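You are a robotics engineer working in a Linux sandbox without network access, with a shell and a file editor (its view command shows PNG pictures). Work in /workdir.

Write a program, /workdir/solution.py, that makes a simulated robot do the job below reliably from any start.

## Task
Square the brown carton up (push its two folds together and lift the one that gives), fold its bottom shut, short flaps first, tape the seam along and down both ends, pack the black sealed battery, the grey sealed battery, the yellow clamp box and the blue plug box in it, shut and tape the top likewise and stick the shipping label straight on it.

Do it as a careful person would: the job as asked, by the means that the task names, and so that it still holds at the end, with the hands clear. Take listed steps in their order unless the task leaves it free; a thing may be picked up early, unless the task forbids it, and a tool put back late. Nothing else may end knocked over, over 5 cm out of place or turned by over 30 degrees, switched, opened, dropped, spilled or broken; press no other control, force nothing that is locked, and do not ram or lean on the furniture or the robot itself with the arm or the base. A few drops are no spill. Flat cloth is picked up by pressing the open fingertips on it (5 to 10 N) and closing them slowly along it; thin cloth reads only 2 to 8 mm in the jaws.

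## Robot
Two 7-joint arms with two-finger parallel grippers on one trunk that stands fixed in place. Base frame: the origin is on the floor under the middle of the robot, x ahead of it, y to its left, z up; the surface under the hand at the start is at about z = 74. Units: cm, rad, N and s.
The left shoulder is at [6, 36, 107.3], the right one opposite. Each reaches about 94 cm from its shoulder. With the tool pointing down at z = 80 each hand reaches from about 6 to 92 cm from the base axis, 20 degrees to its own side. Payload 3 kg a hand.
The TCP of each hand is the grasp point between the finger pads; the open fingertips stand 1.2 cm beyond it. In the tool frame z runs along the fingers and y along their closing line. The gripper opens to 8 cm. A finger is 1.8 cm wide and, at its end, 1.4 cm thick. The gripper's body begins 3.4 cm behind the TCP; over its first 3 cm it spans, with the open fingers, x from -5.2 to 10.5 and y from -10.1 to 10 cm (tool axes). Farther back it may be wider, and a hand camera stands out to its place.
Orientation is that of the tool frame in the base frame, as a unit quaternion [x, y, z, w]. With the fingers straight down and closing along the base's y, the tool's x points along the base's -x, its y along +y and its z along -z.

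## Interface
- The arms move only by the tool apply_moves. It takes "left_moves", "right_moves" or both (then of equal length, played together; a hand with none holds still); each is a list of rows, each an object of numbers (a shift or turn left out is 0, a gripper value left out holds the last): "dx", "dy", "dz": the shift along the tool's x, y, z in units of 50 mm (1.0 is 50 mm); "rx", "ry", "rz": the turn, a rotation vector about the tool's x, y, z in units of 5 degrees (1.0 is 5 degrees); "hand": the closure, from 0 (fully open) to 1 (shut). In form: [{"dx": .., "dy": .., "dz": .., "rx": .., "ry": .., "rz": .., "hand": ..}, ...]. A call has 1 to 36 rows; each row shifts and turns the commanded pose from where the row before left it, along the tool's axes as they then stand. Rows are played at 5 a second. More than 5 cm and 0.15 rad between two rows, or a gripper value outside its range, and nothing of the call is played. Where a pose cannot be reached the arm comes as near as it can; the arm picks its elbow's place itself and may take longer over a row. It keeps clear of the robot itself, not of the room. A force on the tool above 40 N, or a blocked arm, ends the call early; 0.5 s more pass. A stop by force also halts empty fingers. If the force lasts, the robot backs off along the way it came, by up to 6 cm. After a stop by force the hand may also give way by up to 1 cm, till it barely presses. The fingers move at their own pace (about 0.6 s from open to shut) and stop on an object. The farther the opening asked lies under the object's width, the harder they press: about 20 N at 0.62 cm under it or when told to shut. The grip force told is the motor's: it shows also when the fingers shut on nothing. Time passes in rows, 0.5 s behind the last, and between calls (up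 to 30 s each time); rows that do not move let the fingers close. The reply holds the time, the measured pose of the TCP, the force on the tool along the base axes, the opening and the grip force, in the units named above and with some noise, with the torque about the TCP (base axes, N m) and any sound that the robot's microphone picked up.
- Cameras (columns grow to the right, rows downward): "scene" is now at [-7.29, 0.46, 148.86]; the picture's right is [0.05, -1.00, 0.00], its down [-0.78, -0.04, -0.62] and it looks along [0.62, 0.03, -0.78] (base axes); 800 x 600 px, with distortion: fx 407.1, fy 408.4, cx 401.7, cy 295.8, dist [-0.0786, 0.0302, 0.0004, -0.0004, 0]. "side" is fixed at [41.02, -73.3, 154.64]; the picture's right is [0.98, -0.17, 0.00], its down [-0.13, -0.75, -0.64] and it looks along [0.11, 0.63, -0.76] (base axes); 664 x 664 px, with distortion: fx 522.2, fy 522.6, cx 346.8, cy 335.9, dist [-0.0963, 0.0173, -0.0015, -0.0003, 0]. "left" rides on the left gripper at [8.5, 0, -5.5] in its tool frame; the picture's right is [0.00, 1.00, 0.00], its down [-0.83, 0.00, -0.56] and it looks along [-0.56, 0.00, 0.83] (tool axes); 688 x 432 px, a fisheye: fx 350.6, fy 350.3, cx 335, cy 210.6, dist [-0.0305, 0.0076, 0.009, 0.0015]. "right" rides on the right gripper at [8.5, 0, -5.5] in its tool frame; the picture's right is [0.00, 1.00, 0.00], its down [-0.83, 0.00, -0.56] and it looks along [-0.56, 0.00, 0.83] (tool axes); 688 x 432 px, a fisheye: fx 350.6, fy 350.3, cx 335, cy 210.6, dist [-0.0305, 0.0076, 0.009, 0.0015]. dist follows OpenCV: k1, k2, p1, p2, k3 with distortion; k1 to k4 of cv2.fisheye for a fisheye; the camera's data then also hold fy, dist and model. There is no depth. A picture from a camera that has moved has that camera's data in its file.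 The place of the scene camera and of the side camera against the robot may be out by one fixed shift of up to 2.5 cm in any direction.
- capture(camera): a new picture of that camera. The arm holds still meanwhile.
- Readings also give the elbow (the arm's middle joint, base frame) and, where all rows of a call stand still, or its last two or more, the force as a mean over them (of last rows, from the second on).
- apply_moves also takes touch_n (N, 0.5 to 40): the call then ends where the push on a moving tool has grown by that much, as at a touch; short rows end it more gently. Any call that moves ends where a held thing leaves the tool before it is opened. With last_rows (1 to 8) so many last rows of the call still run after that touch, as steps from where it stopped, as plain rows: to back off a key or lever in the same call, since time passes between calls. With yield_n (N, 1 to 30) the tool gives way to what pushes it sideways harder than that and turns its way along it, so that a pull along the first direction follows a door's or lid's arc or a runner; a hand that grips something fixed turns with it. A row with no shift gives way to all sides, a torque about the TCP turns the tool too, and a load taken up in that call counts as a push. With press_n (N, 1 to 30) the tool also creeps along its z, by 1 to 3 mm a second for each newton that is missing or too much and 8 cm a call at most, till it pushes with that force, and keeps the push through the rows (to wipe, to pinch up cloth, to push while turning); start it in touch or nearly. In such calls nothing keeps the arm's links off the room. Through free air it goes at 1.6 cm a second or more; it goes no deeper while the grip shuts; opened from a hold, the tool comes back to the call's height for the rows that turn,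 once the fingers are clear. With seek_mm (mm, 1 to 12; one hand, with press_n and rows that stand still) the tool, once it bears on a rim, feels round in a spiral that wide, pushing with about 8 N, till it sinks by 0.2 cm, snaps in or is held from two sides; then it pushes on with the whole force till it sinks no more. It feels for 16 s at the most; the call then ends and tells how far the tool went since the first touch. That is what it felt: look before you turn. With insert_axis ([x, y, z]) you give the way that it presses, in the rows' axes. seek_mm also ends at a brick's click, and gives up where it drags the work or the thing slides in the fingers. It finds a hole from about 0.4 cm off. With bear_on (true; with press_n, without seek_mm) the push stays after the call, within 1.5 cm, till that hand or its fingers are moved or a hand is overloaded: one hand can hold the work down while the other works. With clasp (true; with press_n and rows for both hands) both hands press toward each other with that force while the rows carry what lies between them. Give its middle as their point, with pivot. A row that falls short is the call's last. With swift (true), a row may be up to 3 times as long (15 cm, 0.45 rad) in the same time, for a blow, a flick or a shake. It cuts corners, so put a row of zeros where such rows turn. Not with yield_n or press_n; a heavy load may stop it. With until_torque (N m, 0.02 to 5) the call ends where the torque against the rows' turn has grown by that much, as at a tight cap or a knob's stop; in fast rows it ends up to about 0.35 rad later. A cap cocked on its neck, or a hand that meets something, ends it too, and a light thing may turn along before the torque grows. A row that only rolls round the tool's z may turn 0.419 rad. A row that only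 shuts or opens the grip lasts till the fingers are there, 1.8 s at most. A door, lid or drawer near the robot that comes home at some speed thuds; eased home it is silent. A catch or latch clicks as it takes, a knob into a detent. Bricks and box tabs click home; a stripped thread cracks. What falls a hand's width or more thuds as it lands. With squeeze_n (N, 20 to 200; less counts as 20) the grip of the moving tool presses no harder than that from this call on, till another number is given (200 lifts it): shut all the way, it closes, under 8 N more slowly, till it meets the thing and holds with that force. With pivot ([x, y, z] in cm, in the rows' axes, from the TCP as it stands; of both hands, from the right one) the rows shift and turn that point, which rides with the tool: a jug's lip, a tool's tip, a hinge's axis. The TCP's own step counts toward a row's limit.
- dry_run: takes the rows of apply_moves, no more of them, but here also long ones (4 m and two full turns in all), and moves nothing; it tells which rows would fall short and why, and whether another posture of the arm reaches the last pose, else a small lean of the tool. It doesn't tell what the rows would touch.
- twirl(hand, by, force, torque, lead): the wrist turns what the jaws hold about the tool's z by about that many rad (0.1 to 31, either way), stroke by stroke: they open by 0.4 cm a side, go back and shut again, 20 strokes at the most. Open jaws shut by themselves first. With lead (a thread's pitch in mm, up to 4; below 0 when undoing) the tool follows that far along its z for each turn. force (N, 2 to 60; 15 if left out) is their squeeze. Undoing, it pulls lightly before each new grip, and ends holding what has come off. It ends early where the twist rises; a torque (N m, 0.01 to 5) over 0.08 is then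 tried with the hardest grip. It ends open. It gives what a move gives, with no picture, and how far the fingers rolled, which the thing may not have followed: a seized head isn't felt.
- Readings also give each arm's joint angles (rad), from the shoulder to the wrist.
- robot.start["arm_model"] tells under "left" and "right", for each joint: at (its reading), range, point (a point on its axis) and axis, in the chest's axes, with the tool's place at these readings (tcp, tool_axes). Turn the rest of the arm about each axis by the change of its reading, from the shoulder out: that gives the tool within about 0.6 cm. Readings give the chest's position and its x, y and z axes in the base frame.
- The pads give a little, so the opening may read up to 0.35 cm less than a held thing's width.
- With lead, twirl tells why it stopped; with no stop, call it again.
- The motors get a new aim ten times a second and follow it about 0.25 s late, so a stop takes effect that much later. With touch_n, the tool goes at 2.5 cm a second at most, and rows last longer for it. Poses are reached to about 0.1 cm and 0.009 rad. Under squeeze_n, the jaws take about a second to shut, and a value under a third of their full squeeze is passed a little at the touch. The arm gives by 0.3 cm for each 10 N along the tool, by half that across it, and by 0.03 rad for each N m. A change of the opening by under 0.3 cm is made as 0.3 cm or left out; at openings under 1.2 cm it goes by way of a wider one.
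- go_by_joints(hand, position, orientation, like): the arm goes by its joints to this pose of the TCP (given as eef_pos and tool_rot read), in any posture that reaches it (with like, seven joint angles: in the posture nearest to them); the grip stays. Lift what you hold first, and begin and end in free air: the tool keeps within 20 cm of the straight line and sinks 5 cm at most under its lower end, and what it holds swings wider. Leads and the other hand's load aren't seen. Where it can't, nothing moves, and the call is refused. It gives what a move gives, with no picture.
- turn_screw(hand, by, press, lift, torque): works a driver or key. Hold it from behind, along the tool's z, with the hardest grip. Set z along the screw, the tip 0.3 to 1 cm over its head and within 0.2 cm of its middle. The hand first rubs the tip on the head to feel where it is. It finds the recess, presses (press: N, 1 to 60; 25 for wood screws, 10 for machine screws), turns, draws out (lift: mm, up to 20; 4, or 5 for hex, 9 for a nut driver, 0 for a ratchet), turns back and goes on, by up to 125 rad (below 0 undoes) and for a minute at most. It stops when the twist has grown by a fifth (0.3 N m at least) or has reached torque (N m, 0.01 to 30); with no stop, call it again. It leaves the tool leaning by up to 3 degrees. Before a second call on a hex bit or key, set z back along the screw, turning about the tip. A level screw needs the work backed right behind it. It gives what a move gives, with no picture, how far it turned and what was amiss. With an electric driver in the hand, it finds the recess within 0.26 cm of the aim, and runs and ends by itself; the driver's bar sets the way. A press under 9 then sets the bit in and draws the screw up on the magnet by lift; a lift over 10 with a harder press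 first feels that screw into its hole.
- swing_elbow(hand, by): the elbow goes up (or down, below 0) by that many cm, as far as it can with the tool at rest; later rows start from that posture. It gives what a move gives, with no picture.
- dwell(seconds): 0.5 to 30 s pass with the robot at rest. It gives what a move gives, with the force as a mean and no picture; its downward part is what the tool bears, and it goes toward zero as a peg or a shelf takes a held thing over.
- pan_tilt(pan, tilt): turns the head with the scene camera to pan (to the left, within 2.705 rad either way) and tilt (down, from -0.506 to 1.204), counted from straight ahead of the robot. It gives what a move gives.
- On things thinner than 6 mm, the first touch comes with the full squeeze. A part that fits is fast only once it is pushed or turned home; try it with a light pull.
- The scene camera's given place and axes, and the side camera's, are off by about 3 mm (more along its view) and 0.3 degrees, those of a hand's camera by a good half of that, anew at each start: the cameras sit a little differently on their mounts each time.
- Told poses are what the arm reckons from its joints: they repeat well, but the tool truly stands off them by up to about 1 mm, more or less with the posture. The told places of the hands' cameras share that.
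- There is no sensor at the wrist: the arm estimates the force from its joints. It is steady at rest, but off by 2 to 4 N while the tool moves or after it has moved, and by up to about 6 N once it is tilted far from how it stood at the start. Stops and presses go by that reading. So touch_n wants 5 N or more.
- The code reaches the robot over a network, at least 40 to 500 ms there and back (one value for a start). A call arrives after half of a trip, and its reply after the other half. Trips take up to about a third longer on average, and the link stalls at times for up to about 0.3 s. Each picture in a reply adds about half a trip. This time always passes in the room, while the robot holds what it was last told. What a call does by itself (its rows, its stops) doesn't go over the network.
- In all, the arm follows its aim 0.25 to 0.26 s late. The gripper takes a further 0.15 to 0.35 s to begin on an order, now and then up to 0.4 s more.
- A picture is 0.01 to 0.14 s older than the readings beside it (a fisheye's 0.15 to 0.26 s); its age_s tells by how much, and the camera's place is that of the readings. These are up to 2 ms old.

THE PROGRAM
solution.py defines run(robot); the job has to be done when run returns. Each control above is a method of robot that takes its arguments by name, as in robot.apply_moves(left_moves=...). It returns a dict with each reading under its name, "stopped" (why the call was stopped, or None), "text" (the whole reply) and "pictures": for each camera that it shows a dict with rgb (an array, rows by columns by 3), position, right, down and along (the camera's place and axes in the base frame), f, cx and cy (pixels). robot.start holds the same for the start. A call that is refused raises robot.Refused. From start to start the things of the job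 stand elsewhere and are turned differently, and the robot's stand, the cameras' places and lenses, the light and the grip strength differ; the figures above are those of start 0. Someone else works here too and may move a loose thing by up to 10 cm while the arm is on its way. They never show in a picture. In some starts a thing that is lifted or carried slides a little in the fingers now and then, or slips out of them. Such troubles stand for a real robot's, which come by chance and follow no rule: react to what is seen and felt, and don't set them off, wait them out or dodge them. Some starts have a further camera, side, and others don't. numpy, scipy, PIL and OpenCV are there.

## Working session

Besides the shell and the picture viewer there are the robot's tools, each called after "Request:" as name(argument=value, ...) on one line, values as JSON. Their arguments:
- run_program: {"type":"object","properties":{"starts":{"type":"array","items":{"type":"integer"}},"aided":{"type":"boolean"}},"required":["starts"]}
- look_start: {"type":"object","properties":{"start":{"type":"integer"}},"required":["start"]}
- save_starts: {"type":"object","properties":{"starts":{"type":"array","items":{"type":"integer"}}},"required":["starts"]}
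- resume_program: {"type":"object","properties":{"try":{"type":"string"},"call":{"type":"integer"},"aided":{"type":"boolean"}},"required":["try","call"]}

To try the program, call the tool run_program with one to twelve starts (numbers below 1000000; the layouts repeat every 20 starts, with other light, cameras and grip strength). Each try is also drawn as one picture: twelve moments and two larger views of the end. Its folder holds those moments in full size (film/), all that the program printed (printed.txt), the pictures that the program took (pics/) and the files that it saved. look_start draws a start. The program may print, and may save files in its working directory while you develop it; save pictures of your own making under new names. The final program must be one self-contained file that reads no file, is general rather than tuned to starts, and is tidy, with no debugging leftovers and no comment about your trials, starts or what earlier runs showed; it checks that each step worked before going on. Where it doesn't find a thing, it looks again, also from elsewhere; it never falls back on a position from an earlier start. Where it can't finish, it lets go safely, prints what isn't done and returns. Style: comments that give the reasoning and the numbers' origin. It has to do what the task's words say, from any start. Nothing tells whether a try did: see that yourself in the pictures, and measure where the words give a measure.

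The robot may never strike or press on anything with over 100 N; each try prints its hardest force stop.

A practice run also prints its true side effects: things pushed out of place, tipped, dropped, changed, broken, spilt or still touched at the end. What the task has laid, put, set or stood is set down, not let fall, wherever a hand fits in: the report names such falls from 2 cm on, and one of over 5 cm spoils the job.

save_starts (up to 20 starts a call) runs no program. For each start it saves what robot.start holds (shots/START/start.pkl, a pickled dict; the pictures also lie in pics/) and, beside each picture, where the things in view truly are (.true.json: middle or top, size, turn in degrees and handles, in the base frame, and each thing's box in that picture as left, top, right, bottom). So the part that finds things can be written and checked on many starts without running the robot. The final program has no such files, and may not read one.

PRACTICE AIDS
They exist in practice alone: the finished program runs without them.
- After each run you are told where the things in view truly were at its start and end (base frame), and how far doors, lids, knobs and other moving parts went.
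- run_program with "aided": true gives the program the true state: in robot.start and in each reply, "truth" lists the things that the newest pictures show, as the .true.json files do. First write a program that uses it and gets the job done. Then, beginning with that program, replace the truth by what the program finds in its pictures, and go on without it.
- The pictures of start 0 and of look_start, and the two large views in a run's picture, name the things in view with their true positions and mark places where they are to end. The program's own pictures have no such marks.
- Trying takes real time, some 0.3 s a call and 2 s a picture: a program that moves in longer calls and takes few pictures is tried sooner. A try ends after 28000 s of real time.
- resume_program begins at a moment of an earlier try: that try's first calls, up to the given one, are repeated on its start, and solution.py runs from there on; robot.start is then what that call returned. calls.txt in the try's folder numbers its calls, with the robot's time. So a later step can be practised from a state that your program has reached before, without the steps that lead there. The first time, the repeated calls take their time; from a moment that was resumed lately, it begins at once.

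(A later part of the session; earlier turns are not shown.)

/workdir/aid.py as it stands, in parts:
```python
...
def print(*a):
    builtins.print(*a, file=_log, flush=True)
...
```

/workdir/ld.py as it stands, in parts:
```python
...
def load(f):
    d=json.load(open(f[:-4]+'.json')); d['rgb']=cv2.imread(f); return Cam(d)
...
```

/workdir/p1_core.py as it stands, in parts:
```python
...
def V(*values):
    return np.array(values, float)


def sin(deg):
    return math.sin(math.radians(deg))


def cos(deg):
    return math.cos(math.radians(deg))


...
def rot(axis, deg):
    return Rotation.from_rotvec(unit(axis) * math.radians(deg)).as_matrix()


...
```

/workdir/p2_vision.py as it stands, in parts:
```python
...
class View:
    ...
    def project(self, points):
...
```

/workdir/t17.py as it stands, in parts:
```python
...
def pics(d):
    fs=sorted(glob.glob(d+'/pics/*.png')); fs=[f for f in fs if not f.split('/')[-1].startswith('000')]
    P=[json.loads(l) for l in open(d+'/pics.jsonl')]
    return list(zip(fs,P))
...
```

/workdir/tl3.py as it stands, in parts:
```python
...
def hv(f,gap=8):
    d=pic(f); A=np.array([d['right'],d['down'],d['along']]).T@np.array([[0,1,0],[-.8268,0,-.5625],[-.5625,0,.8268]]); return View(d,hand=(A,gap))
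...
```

```bash
cd /workdir && grep -nE "find_gun|take_gun \(|G\[" runs/133_start208/log.txt | cut -c1-220 | head -20; grep -nE "see_box" runs/133_start208/log.txt | cut -c1-200
```

```text
16:       > find_gun ((58.7, -40.9, 12.2 deg), 1, None)
231: 359.1 take_gun:911 R[54.5,-43.5,81.0] F[0,-0,1] g5.5 G[58.6,-40.8,76.9]/12/t0 kt=2 J[-0.2,0.3,0.1,2.5,0.3,0.1,-0.6]  
236:       > take_gun ((58.9, -40.8, 11.5 deg), '[59.7, -40.7, 76.9] 12.0 t0')
292: 443.1 return_gun:941 L[49.9,25.7,101.8] F[-0,-1,-2] g8.0 R[56.5,-43.1,76.9] F[0,-2,1] g3.6 B[52.1,7.2,92.1]/-179 G[59.0,-40.7,76.9]/12/t0 w=89 J[0.3,-0.2,-0.2,2.5,0.8,1.0,-2.0][-2.3,-0.7,2.3,2.3,1.4,0.5,-1.4]  
487: 797.9 see_gun:887 R[52.7,-43.8,96.6] F[0,-1,-0] g8.0 G[59.0,-40.7,76.9]/12/t0 w=89 J[-0.1,0.0,-0.0,2.3,-0.1,1.1,-0.3]  
496:       > take_gun ((59.2, -40.8, 11.1 deg), '[60.0, -40.7, 76.9] 11.0 t0')
543: 877.7 return_gun:941 L[50.5,25.4,93.3] F[-1,0,-1] g8.0 R[56.7,-43.3,77.0] F[1,-1,0] g3.6 G[59.2,-41.0,76.9]/11/t0 w=89 J[0.6,-0.0,-0.5,2.5,1.0,0.8,-2.2][-2.3,-0.8,2.3,2.3,1.4,0.6,-1.3]  
167:       > see_box ((52.3, 13.1, 88.7 deg), array([ 3., -1., -1., -0.]), 'B[52.5,12.8,92.1]/-91 w=91')
185:       > see_box ((51.9, 7.0, -1.4 deg), array([ -4., -31.,  -0.,   0.]), 'B[51.9,7.0,92.1]/180 kb=-34 w=90')
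214:       > see_box ((51.8, 7.0, 0.0 deg), array([51., 51., 89., 89.]), 'B[51.7,7.3,92.1]/-180 fb=53 kb=51 lb=88 rb=87 w=89')
225:       > see_box ((52.1, 7.4, 1.7 deg), array([89., 90., 90., 90.]), 'B[51.8,7.1,92.1]/-180 kt=2')
304:       > see_box ((52.2, 7.4, 3.0 deg), array([86., 86., 90., 90.]), 'B[52.1,7.2,92.1]/-179 w=89')
325:       > see_box ((52.1, 7.2, 3.0 deg), array([-2.,  1., -1.,  2.]), 'w=89')
340:       > see_box ((52.0, 6.8, -0.2 deg), array([ -1., -52.,  -0.,  -1.]), 'kt=-52 w=89')
445:       > see_box ((52.0, 6.9, -1.0 deg), array([ -2., -40.,  -1.,   2.]), 'B[52.2,6.9,74.8]/0 kt=-41 w=89')
474:       > see_box ((52.2, 6.9, 0.5 deg), array([54., 50., 89., 89.]), 'ft=53 kt=50 lt=88 rt=88 w=89')
485:       > see_box ((52.6, 7.1, 0.6 deg), array([90., 89., 90., 90.]), 'w=89')
555:       > see_box ((52.5, 6.9, 0.8 deg), array([90., 90., 90., 90.]), 'w=89')
```

```bash
cd /workdir && sed -n 1,480p p3_job.py
```

```text
# ------------------------------------------------------------------------------ room on the table
# A solid is a box (origin, axes, low corner, high corner); what moves among them is a cloud of points.

def solid(place, low, high, lean=0):
    return place.origin, place.axes @ rot(Y, lean), V(*low), V(*high)


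def cloud(*boxes):
    """Points no more than 1.5 cm apart that fill these boxes."""
    return np.concatenate([np.stack(np.meshgrid(*[np.linspace(a, b, math.ceil((b - a) / 1.5) + 1)
                                                  for a, b in zip(low, high)]), -1).reshape(-1, 3)
                           for low, high in boxes])


def clearance(points, solids):
    least = 99.0
    for origin, axes, low, high in solids:
        local = (points - origin) @ axes
        out = np.maximum(low - local, local - high)
        least = min(least, (np.linalg.norm(np.maximum(out, 0), axis=1) + np.minimum(out.max(1), 0)).min())
    return least


def corners(solids):
    return np.concatenate([origin + block(low, high).reshape(-1, 3) @ axes.T for origin, axes, low, high in solids])


def hand_cloud(pose, gap):
    """Fingers, their roots, the body, the camera with its bracket, and the wrist."""
    half = gap / 2
    return pose[0] + cloud(((-0.9, half, -2.1), (0.9, half + 1.4, 1.2)), ((-0.9, -half - 1.4, -2.1), (0.9, -half, 1.2)),
                           ((-1, -half - 2.6, -3.4), (1, half + 2.6, -2.1)), ((-2, -10.3, -8), (2, 10.3, -3.4)),
                           ((-5.2, -1.5, -8.5), (10.7, 1.5, -5)), ((-4.4, -4.4, -18), (4.4, 4.4, -11))) @ pose[1].T


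# What the carton and the hands fill while it is squared and stood up (in the flat's frame),
# and while it is folded, taped and turned over (in the standing carton's).
SQUARING_ROOM = cloud(((-25, -14, 0), (29.5, 14, 1)), ((29, -11, 4), (35, 11, 10)), ((35, -3, 5), (38, 3, 10)),
                      ((-31, -10, 2), (-25, 10, 8)))
WORKING_ROOM = cloud(((-15, -13, 0), (15, 13, 7)), ((-11, -24, 3), (11, 24, 7)), ((13, -3, 4), (17, 3, 10)),
                     ((17, -3, 10), (25.5, 3, 21)))
FLAT_CLOUD = cloud(((-12, -13.7, 0.5), (29.1, 13.7, 0.5)))
SHOULDER = V(6, 36, 107.3)          # of the left arm, which handles the goods
# How far from the shoulder it works with the fingers down: any nearer and the elbow is folded to its stop.
NEAR_REACH, EASY_REACH = 32.5, 71   # the second is 9 cm under the arm's full reach

# How far the left, the right, the far and the near flap are folded in.
UPRIGHT, SHUT = (0, 0, 0, 0), (90, 90, 90, 90)
SPRING_BACK = 32                    # of a flap that has been held bent for some seconds

GRIP_DEPTH = 0.5                    # a shallow grip keeps the hand's body high in the narrow carton
FLOOR = 2 * BOARD                   # two layers of flaps
# The goods stand side by side across the carton. The hand is nearly as wide as the carton is long,
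# so each is set down near the middle and shoved toward an end by the shut fingers, which then
# open as far as there is room. Name, end, the hand's lean, and that opening (None: no shove).
PACKING = (('yellow clamp box', 1, 8, OPEN), ('blue plug box', -1, 18, OPEN),
           ('black sealed battery', -1, 18, 0), ('grey sealed battery', 1, 0, None))
PACK_Y = -2.65                      # the hand's camera and its other side both clear the long walls

# The gun's handle, its head, and its roll as three boxes.
GUN_PARTS = (((-15.4, -3.1, 0), (-1.6, -0.6, 4.5)), ((8, -6.3, 0), (15.4, 0, 5.8)),
             *(((HUB[0] - a, HUB[1] - b, 0), (HUB[0] + a, HUB[1] + b, 5.8)) for a, b in ((5, 2.1), (3.8, 3.8), (2.1, 5))))
GUN_GRIP = V(-2.85, -1.83, 2.95)    # on the handle, with one finger against the roll
GUN_SLANT = rot(Y, -10)             # of the tool, so that it is the finger's end that bears on the roll
ROLLER = V(-17.05, -3.15, 0)        # the gun's roller in the axes of a tool without that slant
ROLLER_RADIUS = 1.3
# The gun's lean, offset, tip and yaw (see Job.roller). Its frame stands out nearly as far as its roller,
# so on the walls it is turned a little away from them.
ON_FAR_WALL, ON_TOP, ON_NEAR_WALL = (2, 0, 0, -4), (8, 0, 0, 0), (65, 0, 0, 3)
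LABEL_AT = V(0, -4.2, 0)            # on one long flap, half a centimetre from the edge


class Job:
    def __init__(self, robot):
        self.robot, self.arms = robot, Arms(robot)
        self.shift = V(0, 0, 0)     # how far the scene camera stands off its told place
        self.edges = self.flat = self.gun = self.label = self.leaflet = None
        self.items = {}             # the goods that are still on the table
        self.start = self.station = None        # where the flat is squared, and where the carton is worked on
        self.box, self.crease, self.flaps = None, ON_FLAPS, UPRIGHT
        self.filled = math.inf      # the area that the goods in the carton covered at the last look
        self.opened = 0.0           # the angle of the lying carton's short walls
        self.home = None            # where the tape gun lay before it was taken
        self.askew = 0.0            # by how much the tape gun has turned in the jaws
        self.free = HANDS           # the hands that hold no flap
        self.put_back = {}          # for a hand that carries something, how to set that down

    # -------------------------------------------------------------------------- after trouble

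    def let_go(self):
        """Sets down what the hands carry and takes them out of the way, an empty hand first."""
        arms, failures = self.arms, (Trouble, self.robot.Refused)
        arms.settle(*HANDS)
        self.free = HANDS
        for hand in sorted(HANDS, key=lambda hand: hand in self.put_back):
            put_back = self.put_back.pop(hand, None)
            with contextlib.suppress(*failures):
                if put_back and arms.gap(hand) > 1.5:
                    put_back()
            with contextlib.suppress(*failures):
                if put_back and arms.gap(hand) > 1.5 and arms.now[hand + '_finger_force'] > 8:
                    # That failed, so the thing is lowered right where it is.
                    arms.one(hand, shifted(arms.aim[hand], (TABLE + 2 - arms.aim[hand][0][2]) * Z), step=1, touch_n=10)
                arms.jaws(min(OPEN, arms.gap(hand) + 2.5), hand)
                arms.one(hand, backed(arms.aim[hand], 6), step=2, may_stop=True)
                self.park([hand])

    def attempt(self, step, look_again, times=3):
        """Runs a step; after trouble the hands let go, and it starts over from a fresh look."""
        for _ in range(times - 1):
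            try:
                return step()
            except (Trouble, self.robot.Refused):
                self.let_go()
                look_again()
        return step()

    # -------------------------------------------------------------------------- looking

    def view(self, camera):
        data = self.arms.take(self.robot.capture(camera=camera))['pictures'][camera]
        if camera == 'scene':
            return View(data, self.shift)
        return View(data, hand=(self.arms.pose(camera)[1], self.arms.gap(camera)))

    def park(self, hands=None):
        """High and wide, where the arms hide nothing from the scene camera and have room to unwind."""
        poses = {hand: (V(42, 42 * SIDE[hand], TABLE + 36), rolled(hand, 45)) for hand in hands or self.free}
        self.arms.travel(36, OPEN, may_stop=True, **poses)
        for hand, pose in poses.items():
            self.arms.unwind(hand, pose)

    def watch(self, middle):
        """Pictures from both sides, 45 degrees from above, with the fingers 8 cm over the tallest flap.

        The scene camera stands in for a hand that is busy.
        """
        between = V(min(middle[0], 58) - 8, np.clip(middle[1], -8, 14), TABLE + 44)
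        self.arms.travel(34, OPEN, may_stop=True, **{hand: look_pose(between + 27 * SIDE[hand] * Y, middle, SIDE[hand] * Y)
                                                     for hand in self.free})
        return [self.view(hand if hand in self.free else 'scene') for hand in HANDS]

    def look_around(self):
        """Pictures from one place after another, for as long as the caller wants more."""
        self.park()
        yield self.view('scene')
        ahead = [(hand, look_pose(V(45, y, TABLE + 46), V(60, y, TABLE), -X))
                 for hand, y in (('left', 30), ('right', -28), ('left', 5), ('left', 55), ('right', -52))]
        behind = [(hand, look_pose(V(67, 5 + 17 * side, TABLE + 44), V(67, 5, TABLE), side * Y)) for hand, side in SIDE.items()]
        for hand, pose in (behind if self.box else []) + ahead:
            if hand in self.free:
                self.arms.travel(34, may_stop=True, **{hand: pose})
                yield self.view(hand)
                self.park()

    def find(self, name, search, first=None, least=0.55):
        """Searches the first picture and, if the thing doesn't fit well there, further ones."""
        best, best_fit = None, 0.0
        for view in itertools.chain([first] if first else [], self.look_around()):
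            found, fit = search(view)
            if fit >= least:
                return found
            if fit > best_fit:
                best, best_fit = found, fit
        if best_fit < 0.7 * least:
            raise Trouble('the %s was not found' % name)
        return best

    def tools(self, gun=True):
        """The label's feeder and the tape gun, as solids."""
        return [solid(self.label, (-5.7, -5.9, 0), (8.3, 5.9, LABEL_HIGH))] + [solid(self.gun, *part) for part in GUN_PARTS if gun]

    def fixtures(self, gun=True):
        """The things that have to stay where they are."""
        return self.tools(gun) + [solid(self.leaflet, (0, -21, 0), (12, 21, 31), lean=30.6)]

    def goods(self, but=None):
        return [solid(item.place, -V(*item.size) * (0.5, 0.5, 0), V(*item.size) * (0.5, 0.5, 1) + TERMINALS * Z)
                for name, item in self.items.items() if name != but]

    def find_item(self, name, first=None):
        def search(view):
            within = on_table(self.edges, 1) & (np.linalg.norm(PLAN - SHOULDER[:2], axis=2) < 97)
            if 'right' not in self.free:                    # that arm is in the picture, and it is grey and black too
                within &= PLAN[..., 1] > self.box.y - 12
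            if self.box:
                within &= ~hidden_by(view, self.box.point(block((-LONG, -SHORT, 0), (LONG, SHORT, self.crease))), 1)
            for thing in self.tools():
                within &= ~hidden_by(view, corners([thing]), 1)
            return search_item(view, name, within)

        self.items[name] = self.find(name, search, first, 0.5)

    def find_gun(self, first=None):
        self.gun = self.find('tape gun', lambda view: search_gun(view, on_table(self.edges)), first)

    def find_flat(self, first=None):
        self.flat = self.find('carton', lambda view: search_flat(view, on_table(self.edges, -8)), first, 0.4)

    def see_flat(self):
        for _ in range(2):
            views = self.watch(self.flat.point(FLAT.mean((0, 1))))
            place, fit = match(views, 'brown', FLAT, [(self.flat.x, self.flat.y, self.flat.yaw)], (3, 3, 8))
            if fit > 0.5:
                self.flat = place
                return
            self.find_flat()
        raise Trouble('the flat carton was not seen clearly')

    def see_tube(self):
        """Updates the place of the lying carton and the angle of its short walls."""
        for _ in range(2):
            views, near = self.watch(self.flat.point(6 * Z)), (self.flat.x, self.flat.y, self.flat.yaw)
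            rough = max((climb(lambda p: overlap(views, 'brown', tube(p)), (*near, angle), (2, 2, 6, 10), 2)
                         for angle in (10, 30, 55, 90)), key=lambda found: found[1])[0]
            numbers, fit = refine(views, 'brown', tube, rough, (2, 2, 8, 10))
            self.flat, self.opened = Place(*numbers[:3]), numbers[3]
            if fit > 0.4:
                return
        raise Trouble('the opened carton was not seen clearly')

    def see_box(self, *guesses):
        """Updates the place of the standing carton and how far its flaps are folded in, from guesses at those."""
        def shape(numbers):
            return carton(numbers, self.crease)

        def fitted(flaps):
            start = (self.box.x, self.box.y, self.box.yaw, 0, *flaps)
            rough = climb(lambda p: overlap(views, 'brown', shape(p)), start, (2, 2, 6, 0, 0, 0, 0, 0), 2)[0]
            return refine(views, 'brown', shape, rough, (2, 2, 8, 3, 12, 12, 12, 12), (2, 1.2, 0.8, 0.5, 0.35))

        views = self.watch(self.box.point(self.crease * Z))
        numbers, fit = max(map(fitted, guesses or [self.flaps]), key=lambda found: found[1])
        if fit < 0.45:
            raise Trouble('the carton does not stand as it should')
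        self.box, self.flaps = Place(*numbers[:3]), tuple(numbers[4:])

    def survey(self):
        self.arms.take(self.robot.pan_tilt(pan=0.0, tilt=0.9))
        self.park()
        scene = self.view('scene')
        self.edges = self.find('table', lambda view: (table_edges(view), float(table_edges(view) is not None)), scene)
        self.find_flat(scene)
        rough = self.flat
        self.see_flat()
        # The hands' cameras stand where they are told to, so the carton shows the scene camera's shift.
        faces = self.flat.point(FLAT)
        shift, fit = refine([scene], 'brown', lambda p: faces - p, self.flat.origin - rough.origin, (3, 3, 3),
                            (3, 2, 1, 0.6, 0.4))
        if fit > 0.4 and np.linalg.norm(shift) < 4:
            self.shift, scene.eye = shift, scene.eye + shift
            self.edges = table_edges(scene) or self.edges
        self.find_gun(scene)
        self.label = self.find('label', lambda view: search_label(view, on_table(self.edges, 1)), scene)
        leaflet, fit = search_leaflet(scene, self.edges)
        # If the card isn't made out, the hands keep off the strip at the table's back where it could stand.
        self.leaflet = leaflet if fit > 0.3 else Place(self.edges[1] - 30, 0, 0)
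        for name in GOODS:
            self.find_item(name, scene)

    def see_table(self):
        """After trouble with the lying carton, the goods may have been pushed too."""
        self.see_lying()
        self.park()
        scene = self.view('scene')
        for name in GOODS:
            self.find_item(name, scene)

    # -------------------------------------------------------------------------- handling the goods

    def choose_grip(self, name):
        """The grip from above with the least slant that is in reach and clear of everything else."""
        item, ways = self.items[name], []
        middle = item.place.point((item.size[2] - GRIP_DEPTH) * Z)
        outward = np.sign(item.place.local(middle + middle - SHOULDER)[:2] + 1e-9)
        others = self.fixtures() + self.goods(but=name)
        for pitch, lean, end in itertools.product((0, 16, 30, -16), (0, 12, -12), (1, -1)):
            axes = item.place.axes @ rot(Y, -pitch * outward[0]) @ rot(X, lean * outward[1]) @ frame(-Z, end * X)
            roll = swing_and_roll('left', axes)[1]
            room = clearance(hand_cloud((middle, axes), item.size[1] + 2.4), others)
            cramped = max(0, NEAR_REACH - 1.5 - np.linalg.norm((middle - 18 * axes[:, 2] - SHOULDER)[:2]))    # the wrist
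            if -60 < roll < 165 and room > -0.3:
                cost = abs(pitch) + 2 * abs(lean) + abs(roll - 45) / 20 + 40 * max(0, 1 - room) + 15 * cramped
                ways.append((cost, (middle, axes)))
        for _, grip in sorted(ways, key=lambda way: way[0]):
            if self.arms.reaches('left', way_over('left', self.arms.aim['left'], backed(grip, 11), 16) + [grip]):
                return grip
        raise Trouble('the %s cannot be reached' % name)

    def still_there(self, name):
        """Looks with the left hand's camera; if the item has gone, finds it anew."""
        view, before = self.view('left'), self.items[name].place
        item, fit = see_item([view], name, [(before.x, before.y, before.yaw)])
        if fit < 0.55:
            self.find_item(name, view)
            return False
        item.place = Place(item.place.x, item.place.y, before.yaw + wrap(item.place.yaw - before.yaw, 180))
        self.items[name] = item
        return item.place.apart(before) < 2.5 and abs(item.place.yaw - before.yaw) < 15

    def holds(self, item):
        return abs(self.arms.gap('left') - item.size[1]) < 0.7

    def still_holds(self, item):
        """After a stop: fingers that have lost the item need a moment to close."""
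        self.arms.wait(1)
        return self.holds(item)

    def pick(self, name):
        """Takes an item with the left hand and lifts it; returns the grip in the item's own frame."""
        arms = self.arms
        for _ in range(8):
            grip, before = self.choose_grip(name), self.items[name].place
            arms.travel(self.carrying_height(), OPEN, left=backed(grip, 11))
            if not self.still_there(name):
                continue
            item = self.items[name]
            local = V(0, 0, item.size[2] - GRIP_DEPTH), before.axes.T @ grip[1]
            grip, opening = item.place(*local), min(OPEN, item.size[1] + 2.4)
            arms.go(left=backed(grip, 4.5), gap=opening)
            if not arms.go(left=grip, step=0.5, touch_n=12):
                arms.jaws(0, 'left', squeeze_n=60 if 'battery' in name else 20)         # the boxes are thin card
                self.put_back['left'] = lambda: self.set_down(item, local, item.place)
                if self.holds(item) and not arms.go(left=shifted(grip, 8 * Z), step=2, may_stop=True) and self.holds(item):
                    return local
                del self.put_back['left']
            arms.jaws(opening, 'left')
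            arms.go(left=backed(grip, 11))
        raise Trouble('the %s could not be picked up' % name)

    def carrying_height(self):
        """Of the TCP, so that an item passes over the other goods or over the carton's open flaps."""
        return 14 if self.box is None else 27

    def carry(self, item, goal):
        """Returns whether the item is still in the fingers there."""
        arms = self.arms
        stopped = arms.go(left=way_over('left', arms.aim['left'], goal, self.carrying_height()), step=3.5, may_stop=True)
        if stopped and self.still_holds(item):
            raise Trouble('the %s could not be carried to its place' % item.name)
        if stopped or not self.holds(item):
            self.put_back.pop('left', None)
            return False
        return True

    def set_down(self, item, local, place):
        """Returns whether the item arrived. It may have slid in the fingers, so the table is felt for."""
        grip = place(*local)
        if not self.carry(item, shifted(grip, 6.5 * Z)):
            return False
        self.arms.go(left=grip, step=0.4, touch_n=10)
        if self.arms.pose('left')[0][2] > grip[0][2] + 3 and self.still_holds(item):
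            raise Trouble('something is in the way of the %s' % item.name)
        self.arms.jaws(min(OPEN, item.size[1] + 2.4), 'left')
        self.put_back.pop('left', None)
        self.arms.go(left=shifted(grip, 8 * Z))
        item.place = place
        return True

    def kept_free(self, route=()):
        """The cells of the plan that the carton and the hands need."""
        busy = footprint(self.station.point(WORKING_ROOM), 1.5)
        if self.box is None:
            busy |= footprint(self.start.point(SQUARING_ROOM), 1.5)
            busy |= footprint(self.start.point(cloud(((-14, -16, 0), (14, 16, 0)))), 1)
        for place in route:
            busy |= footprint(place.point(FLAT), 2)
        return busy

    def free_spots(self, name, busy):
        """Places left of the station, clear of all else, where the open fingers fit round the item."""
        long, wide = self.items[name].size[:2]
        bodies = ~on_table(self.edges, 2)
        for thing in self.fixtures() + self.goods(but=name):
            bodies |= footprint(corners([thing]))
        busy = busy | bodies
        for other in self.items.values():
            if other.name != name:
                busy |= footprint(other.place.point([(0, side * (other.size[1] / 2 + 3.5), 0) for side in (1, -1)]), 1)
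        reach = np.linalg.norm(PLAN - SHOULDER[:2], axis=2)
        near = (NEAR_REACH < reach) & (reach < EASY_REACH) & (PLAN[..., 0] > 32) & (PLAN[..., 1] > self.station.y + 17)
        spots = []
        for yaw in (0, 90):
            free = near.copy()
            for mask, size in ((busy, (long + 1.5, wide + 1.5)), (bodies, (4, wide + 8))):
                cells = np.ceil(2 * V(*size)).astype(int)[::1 if yaw == 0 else -1]
                free &= cv2.dilate(mask.astype(np.uint8), np.ones(cells, np.uint8)) == 0
            spots += [Place(x, y, yaw) for x, y in PLAN[::2, ::2][free[::2, ::2]]]
        # Filling up from the corner next to the station leaves the most room for the next one.
        return sorted(spots, key=lambda spot: math.hypot(spot.x - self.station.x - 10, spot.y - self.station.y - 25))

    def set_aside(self, name, local, busy):
        item, others = self.items[name], self.fixtures() + self.goods(but=name)
        tried = []
        for spot in self.free_spots(name, busy):
            for place in (spot, Place(spot.x, spot.y, spot.yaw + 180)):
                grip = place(*local)
                if (not -60 < swing_and_roll('left', grip[1])[1] < 135
                        or any(place.apart(other) < 4 and place.yaw == other.yaw for other in tried)):
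                    continue
                tried.append(place)
                way = way_over('left', self.arms.aim['left'], grip, self.carrying_height())
                if clearance(hand_cloud(grip, item.size[1] + 2.4), others) > 0.8 and self.arms.reaches('left', way):
                    if not self.set_down(item, local, place):
                        self.find_item(name)
                    return
        raise Trouble('there is no room for the %s' % name)

    # -------------------------------------------------------------------------- making room

    def choose_station(self):
        """Both arms work best 52 cm ahead and a little to the left; the fixtures may ask for more."""
        fixtures = self.fixtures()

        def first_clear(places, room):
            rooms = [min(1.0, clearance(place.point(room), fixtures)) for place in places]
            return places[int(np.argmax(rooms))]

        xs = [x for x in (52, 51, 50, 49, 48) if x > self.edges[0] + 14] or [self.edges[0] + 14]
        self.station = first_clear([Place(x, y, 0) for y in range(7, 15) for x in xs], WORKING_ROOM)
        # Squaring takes 32 cm to the left, and beyond that the goods need 17 cm of table.
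        first = int(np.clip(self.edges[3] - 49, 5, 13))
        self.start = first_clear([Place(self.station.x, y, -90) for y in range(first, 26)], SQUARING_ROOM)

    def drag_route(self):
        """The flat's way to its start, bowed as little as it takes to pass the fixtures and stay on the table."""
        fixtures, (front, back, _, _) = self.fixtures(), self.edges
        turn = wrap(self.start.yaw - self.flat.yaw)

        def route(bow):
            return [Place(*(self.flat.origin * (1 - t) + self.start.origin * t + bow * sin(180 * t))[:2],
                          self.flat.yaw + turn * t) for t in np.linspace(0, 1, 13)]

        def cost(bow):
            places = route(bow)[1:]
            tight = sum(max(0, 1.5 - clearance(place.point(FLAT_CLOUD), fixtures)) for place in places)
            over = sum(max(0, front + 6 - x, x - 76) for place in places for x in place.point([-9 * X, 15 * X])[:, 0])
            return np.linalg.norm(bow) + 20 * (tight + over)

        return route(min((V(x, y, 0) for x in range(-9, 10, 3) for y in range(-3, 19, 3)), key=cost))

    def clear_way(self, route):
        """Moves the goods out of the carton's way, and to where the left hand can later take them."""
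        busy = self.kept_free(route)

        def in_the_way(item):
            return ((footprint(item.faces()) & busy).any() or item.place.y < self.station.y + 17
                    or not NEAR_REACH - 1.5 < np.linalg.norm((item.place.origin - SHOULDER)[:2]) < EASY_REACH + 4)

        for moved in range(10):
            names = [name for name, item in self.items.items() if in_the_way(item)]
            if not names:
                return moved
            # Those on the left go first, since they may stand where the others are to go.
            name = max(names, key=lambda name: self.items[name].place.y)
            self.set_aside(name, self.pick(name), busy)
        raise Trouble('the goods could not be moved out of the way')

    def drag(self, route):
        """Both hands press on the flat with about 8 N and slide it, 55 degrees at most with one hold."""
        route = [place for place in route if abs(place.yaw - self.flat.yaw) <= 55]
        yaw = wrap(route[len(route) // 2].yaw)
        ahead = 1 if abs(wrap(yaw + 90)) < 120 else -1      # the left hand takes the point that lies further left
        axes, spots = {}, {}
        for hand, side in SIDE.items():
            # The cameras point away from each other, as far as the wrists allow. Hands that stand
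            # one behind the other also keep to their own sides.
            away = frame(-Z, -ahead * side * X)
            rolls = [swing_and_roll(hand, place.axes @ away)[1] for place in route]
            axes[hand] = rot(Z, side * max(0, max(rolls) - 130)) @ away
            spots[hand] = V(3 - 12 * ahead * side, 6.5 * side * cos(self.flat.yaw), 0)
        self.arms.travel(22, OPEN, **{hand: self.flat(spots[hand] + 3.2 * Z, axes[hand]) for hand in HANDS})
        for hand in HANDS:
            self.arms.one(hand, self.flat(spots[hand] + 1.0 * Z, axes[hand]), step=0.3, touch_n=7)
            spots[hand][2] = min(self.arms.pose(hand)[0][2] - TABLE, 2.6) - 0.35
        self.arms.go(**{hand: [place(spots[hand], axes[hand]) for place in route] for hand in HANDS}, step=1.5, turn=3)
        self.arms.go(**{hand: shifted(self.arms.aim[hand], 3 * Z) for hand in HANDS}, step=1.5)
        self.flat = route[-1]
```

View /workdir/runs/133_start209/film.png

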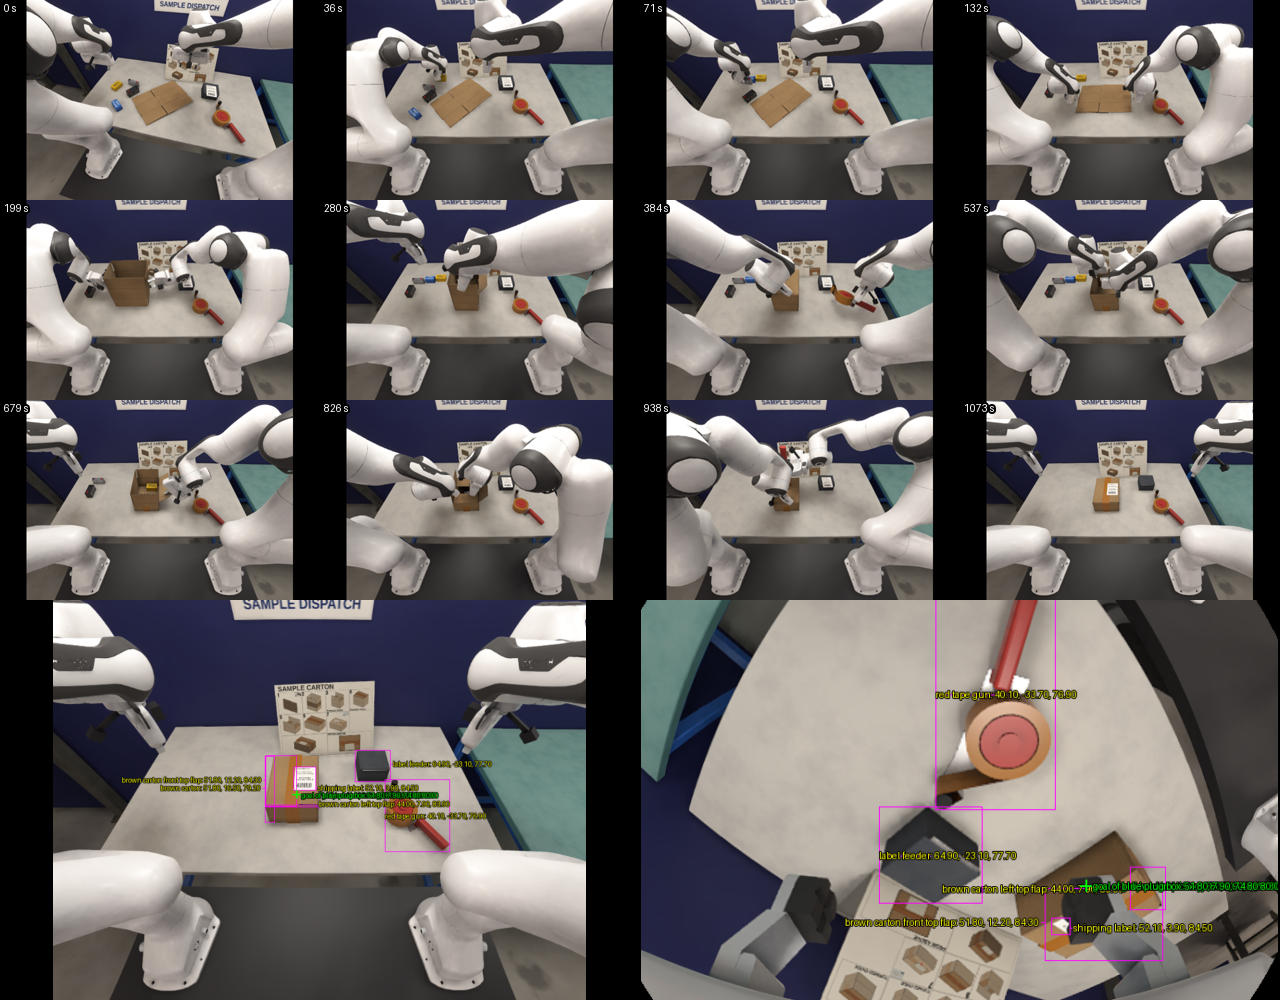

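```bash
cd /workdir && cat t26.py; cat tl5.py | head -30; python3 tl5.py 133 | head -20; ls v | head -50; ls *.md 2>/dev/null
```

```text
exec(open('tl3.py').read().split("for pre in")[0])
out=[]
for pre in sys.argv[1:]:
  for d in sorted(glob.glob('runs/'+pre+'*')):
    P=[json.loads(l) for l in open(d+'/pics.jsonl')]; F=sorted(glob.glob(d+'/pics/*.png'),key=lambda f:int(os.path.basename(f).split('_')[0]))[-len(P):]
    row=[]
    for f,p in zip(F,P):
        if not p['at'].startswith('taped'): continue
        st=_load(p['state']); box=st['box']; top=st['crease']+1.5*BOARD; end=SIDE[p['cam'][0]]; v=hv(f)
        ys=np.arange(-5,5,.04); ss=np.arange(-3,11,.04)
        pts=np.array([[(end*(LONG+BOARD/2+min(s,0)),y,top-max(s,0)) for y in ys] for s in ss])
        uv=v.project(box.point(pts)).astype(np.float32)
        row.append(cv2.convertScaleAbs(cv2.remap(cv2.imread(f),uv[...,0],uv[...,1],cv2.INTER_CUBIC),alpha=1.8))
    out.append(np.hstack(row[-4:]))
cv2.imwrite('v/a.png',np.vstack(out))
import json,glob,re
for d in sorted(glob.glob('runs/1[0-2][0-9]_*')):
    try: log=open(d+'/log.txt').read()
    except: continue
    m=re.search(r'> take_label \(\(([-\d.]+), ([-\d.]+), ([-\d.]+) deg\), (.*)',log)
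    if not m: continue
    P=[json.loads(l) for l in open(d+'/pics.jsonl')]
    T=[t for p in P if p['at'].startswith('take_label') for t in (p['truth'] or []) if t['name']=='shipping label']
    E=[t for p in P if p['at'].startswith('watch') for t in (p['truth'] or []) if t['name']=='shipping label']
    f=re.search(r'take_label:\d+ R\S+ (F\S+)[^\n]*\n[^\n]*take_label:\d+ R\S+ (F\S+)[^\n]*\n[^\n]*take_label:\d+ R\S+ (F\S+)',log[log.rfind('=== STEP 9'):].split('PIC',1)[1] if '=== STEP 9' in log else '')
    l=re.search(r'# label (\S+) (\S+)',log)
    if T: print(d[5:], 'est-true %.1f %.1f %.1f'%(float(m[1])-T[0]['centre'][0],float(m[2])-T[0]['centre'][1],float(m[3])-T[0]['yaw']-90), 'yaw',T[0]['yaw']+90, f and f[2], 'end', E and E[-1]['yaw']+90, l and l[1][:5])
120_start141 est-true 0.3 -0.1 -0.6 yaw -1.0 F[-8,-1,-1] end 0.0 0.259
120_start143 est-true -0.1 -0.3 0.1 yaw 4.0 F[-2,1,2] end -1.0 -0.34
120_start145 est-true 0.0 -0.1 0.0 yaw 0.0 F[-4,3,0] end 0.0 0.120
120_start146 est-true -0.1 -0.3 0.0 yaw 0.0 F[-2,0,-2] end -1.0 -0.14
120_start148 est-true 0.3 -0.3 0.2 yaw -2.0 F[-3,0,1] end 1.0 1.369
120_start153 est-true -0.1 -0.2 -0.3 yaw 0.0 F[-5,1,1] end -1.0 -1.02
120_start155 est-true -0.1 -0.4 -0.7 yaw -3.0 F[0,1,-1] end -2.0 -1.34
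120_start158 est-true -0.2 -0.1 -0.1 yaw 0.0 F[-2,-0,2] end -1.0 -0.62
123_start142 est-true -0.1 0.0 -0.1 yaw 4.0 F[-2,-1,2] end -1.0 -0.95
123_start144 est-true 0.0 -0.2 -0.2 yaw 0.0 F[-4,-0,1] end 0.0 0.825
123_start149 est-true -0.2 0.0 0.5 yaw 0.0 F[-0,-0,-0] end 1.0 0.073
123_start150 est-true 0.0 -0.1 -0.2 yaw 1.0 F[-2,1,2] end 0.0 -0.21
123_start152 est-true -0.1 0.0 0.2 yaw -3.0 F[-2,1,0] end 0.0 0.330
123_start154 est-true 0.3 -0.3 -0.6 yaw -1.0 F[-1,0,-1] end -3.0 -2.62
123_start156 est-true 0.6 -0.1 0.1 yaw 0.0 F[-19,-0,4] end 4.0 4.284
123_start159 est-true -0.2 0.2 0.2 yaw -4.0 F[-2,0,-2] end 0.0 -0.16
123_start160 est-true 0.1 0.0 0.2 yaw -5.0 F[-5,0,4] end -1.0 -0.23
129_start161 est-true 0.0 0.0 -0.6 yaw -1.0 F[-1,0,0] end 0.0 -0.33
129_start163 est-true -0.4 -0.1 -0.1 yaw 4.0 F[-2,0,2] end 0.0 -0.04
129_start164 est-true 0.0 0.3 -0.2 yaw 0.0 F[-1,-0,-0] end 0.0 0.062
a.png
all.png
b.png
p1_old.py
p2_before_edge.py
p2_old.py
p3_before_edge.py
p3_before_slant.py
p3_old.py
```

```bash
cd /workdir && cat tl3.py | head -30; cat > t37.py <<'E'
exec(open('tl3.py').read().split("for pre in")[0])
best=[]
for d in sorted(glob.glob('runs/133*')):
    P=[json.loads(l) for l in open(d+'/pics.jsonl')]; F=sorted(glob.glob(d+'/pics/*.png'),key=lambda f:int(os.path.basename(f).split('_')[0]))[-len(P):]
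    for f,p in zip(F,P):
        for t in p['truth'] or []:
            if t['name']=='carton leaflet' and p['cam'][0]!='scene':
                j=json.load(open(f[:-4]+'.json'))
                c=np.array(t['centre']); e=np.array(j['position']); al=np.array(j['along'])
                best.append((np.linalg.norm(c-e), round(float((c-e)@al/np.linalg.norm(c-e)),2), f, p['at'], t['centre'], t['yaw']))
for b in sorted(best)[:15]: print(b)
E
python3 t37.py; python3 t26.py 133_start200 133_start209 133_start210
```

```text
# tape contrast profiles down the walls in the taped() pictures
exec(open('fs.py').read().split("if __name__")[0])
import os
def pic(f):
    d=json.load(open(f[:-4]+'.json')); d['rgb']=cv2.imread(f)[...,::-1].copy(); return d
def hv(f,gap=8):
    d=pic(f); A=np.array([d['right'],d['down'],d['along']]).T@np.array([[0,1,0],[-.8268,0,-.5625],[-.5625,0,.8268]]); return View(d,hand=(A,gap))
for pre in sys.argv[1:]:
  for d in sorted(glob.glob('runs/'+pre+'*')):
    if not os.path.exists(d+'/pics.jsonl'): continue
    P=[json.loads(l) for l in open(d+'/pics.jsonl')]; F=sorted(glob.glob(d+'/pics/*.png'),key=lambda f:int(os.path.basename(f).split('_')[0]))[-len(P):]
    for f,p in zip(F,P):
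        if not p['at'].startswith('taped'): continue
        st=_load(p['state']); box=st['box']; top=st['crease']+1.5*BOARD; end=SIDE[p['cam'][0]]; v=hv(f)
        def prof(line):
            o=[]
            for ys in ((-1.2,-.6,0,.6,1.2),(-4.4,-3.8,3.8,4.4)):
                uv=v.project(box.point([V(*[l for l in line]).reshape(-1,3)+y*Y for y in ys]))
                o.append(np.array([sample(m,uv).mean(0) for m in (v.red,v.yellow)]))
            return o[0]-o[1]
        zs=np.arange(1.5,9.4,.1); w=prof([(end*(LONG+BOARD/2),0,top-z) for z in zs])[0]
        on=w>w[:10].mean()/2
        print(d[5:].ljust(12),'bottom' if st['crease']>15 else 'top   ','far ' if end>0 else 'near','ends at',np.round(zs[1:][on[1:]!=on[:-1]],1))
(np.float64(15.814028582243045), 0.39, 'runs/133_start201/pics/455_left.png', 'taped:1108', [83.1, 4.3, 87.3], -83.0)
(np.float64(17.36193825585151), 0.41, 'runs/133_start207/pics/450_left.png', 'taped:1108', [81.3, -0.5, 87.3], -97.0)
(np.float64(18.069073025476435), 0.23, 'runs/133_start202/pics/492_left.png', 'taped:1108', [87.6, 2.9, 87.3], -91.0)
(np.float64(26.596663324560087), 0.51, 'runs/133_start207/pics/056_left.png', 'still_ther:294', [81.3, -0.5, 87.3], -97.0)
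(np.float64(30.98232076523642), 0.71, 'runs/133_start201/pics/058_left.png', 'still_ther:294', [83.1, 4.3, 87.3], -83.0)
(np.float64(36.152601566139055), 0.66, 'runs/133_start211/pics/059_left.png', 'still_ther:294', [85.7, -4.7, 87.3], -89.0)
(np.float64(36.82355360363799), 0.71, 'runs/133_start205/pics/057_left.png', 'still_ther:294', [92.9, 0.0, 87.3], -90.0)
(np.float64(36.825571278664505), 0.85, 'runs/133_start210/pics/072_left.png', 'still_ther:294', [98.1, -17.2, 87.3], -90.0)
(np.float64(38.72776136055375), 0.73, 'runs/133_start200/pics/468_right.png', 'take_label:1239', [93.8, -23.7, 87.3], -91.0)
(np.float64(39.2818265868582), 0.91, 'runs/133_start200/pics/477_right.png', 'take_label:1265', [93.8, -23.7, 87.3], -91.0)
(np.float64(39.88229306346364), 0.73, 'runs/133_start204/pics/472_right.png', 'take_label:1239', [87.9, -14.0, 87.3], -96.0)
(np.float64(40.1783449136472), 0.7, 'runs/133_start207/pics/041_left.png', 'still_ther:294', [81.3, -0.5, 87.3], -97.0)
(np.float64(40.21607763071879), 0.89, 'runs/133_start204/pics/480_right.png', 'take_label:1265', [87.9, -14.0, 87.3], -96.0)
(np.float64(41.81040061994144), 0.71, 'runs/133_start208/pics/470_right.png', 'take_label:1239', [100.6, -4.4, 87.3], -93.0)
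(np.float64(42.59498209883413), 0.89, 'runs/133_start208/pics/478_right.png', 'take_label:1265', [100.6, -4.4, 87.3], -93.0)
```

View /workdir/v/a.png

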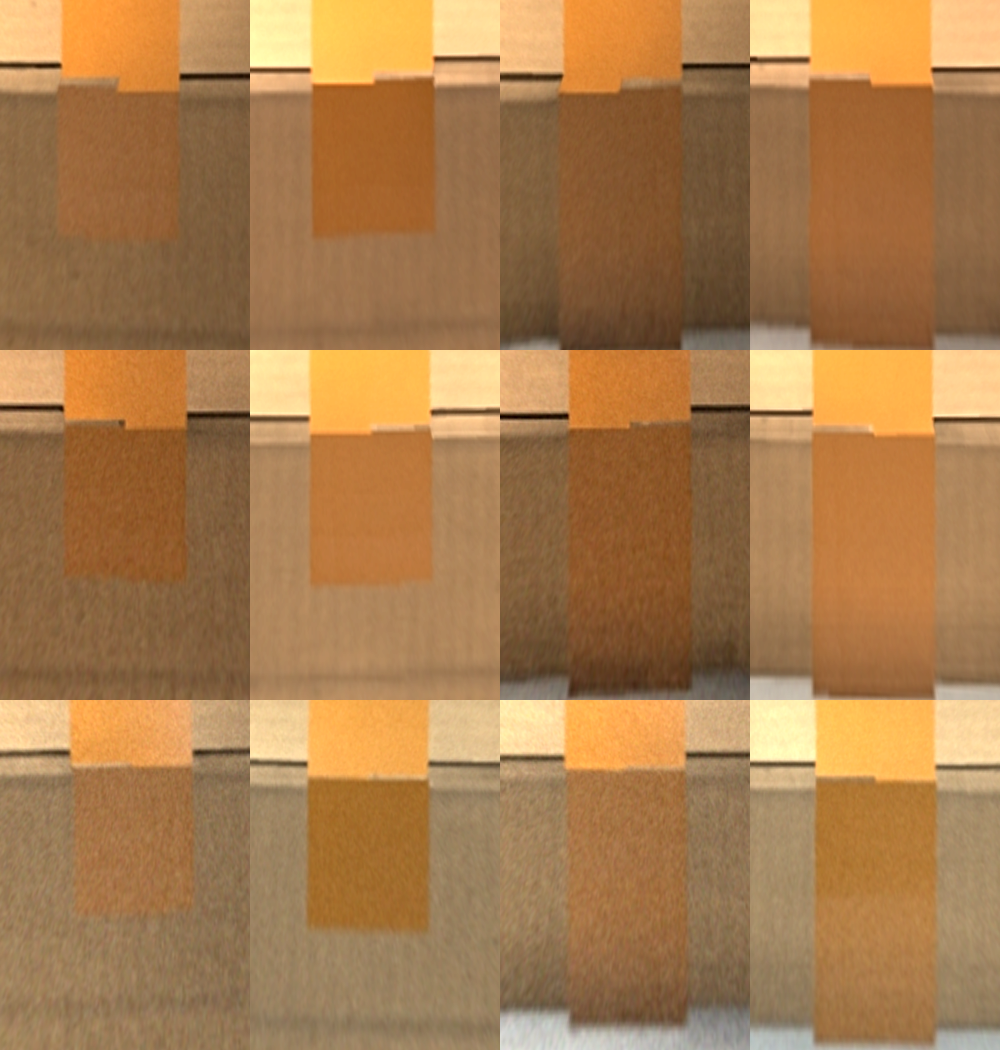

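```bash
cd /workdir && cat > t38.py <<'E'
exec(open('tl3.py').read().split("for pre in")[0])
out=[]
for f,c,yaw in (('runs/133_start204/pics/480_right.png',[87.9,-14,87.3],-96),('runs/133_start201/pics/058_left.png',[83.1,4.3,87.3],-83)):
    v=hv(f); R=rot(Z,yaw+90); right=R@-Y; up=R@(Z*cos(30.6)+X*sin(30.6))
    pts=np.array([[V(*c)+a*right+b*up for a in np.arange(-22,22,.06)] for b in np.arange(16,-16,-.06)])
    uv=v.project(pts).astype(np.float32)
    out.append(cv2.remap(cv2.imread(f),uv[...,0],uv[...,1],cv2.INTER_CUBIC))
cv2.imwrite('v/b.png',np.hstack(out))
E
python3 t38.py
```

```text
(no output)
```

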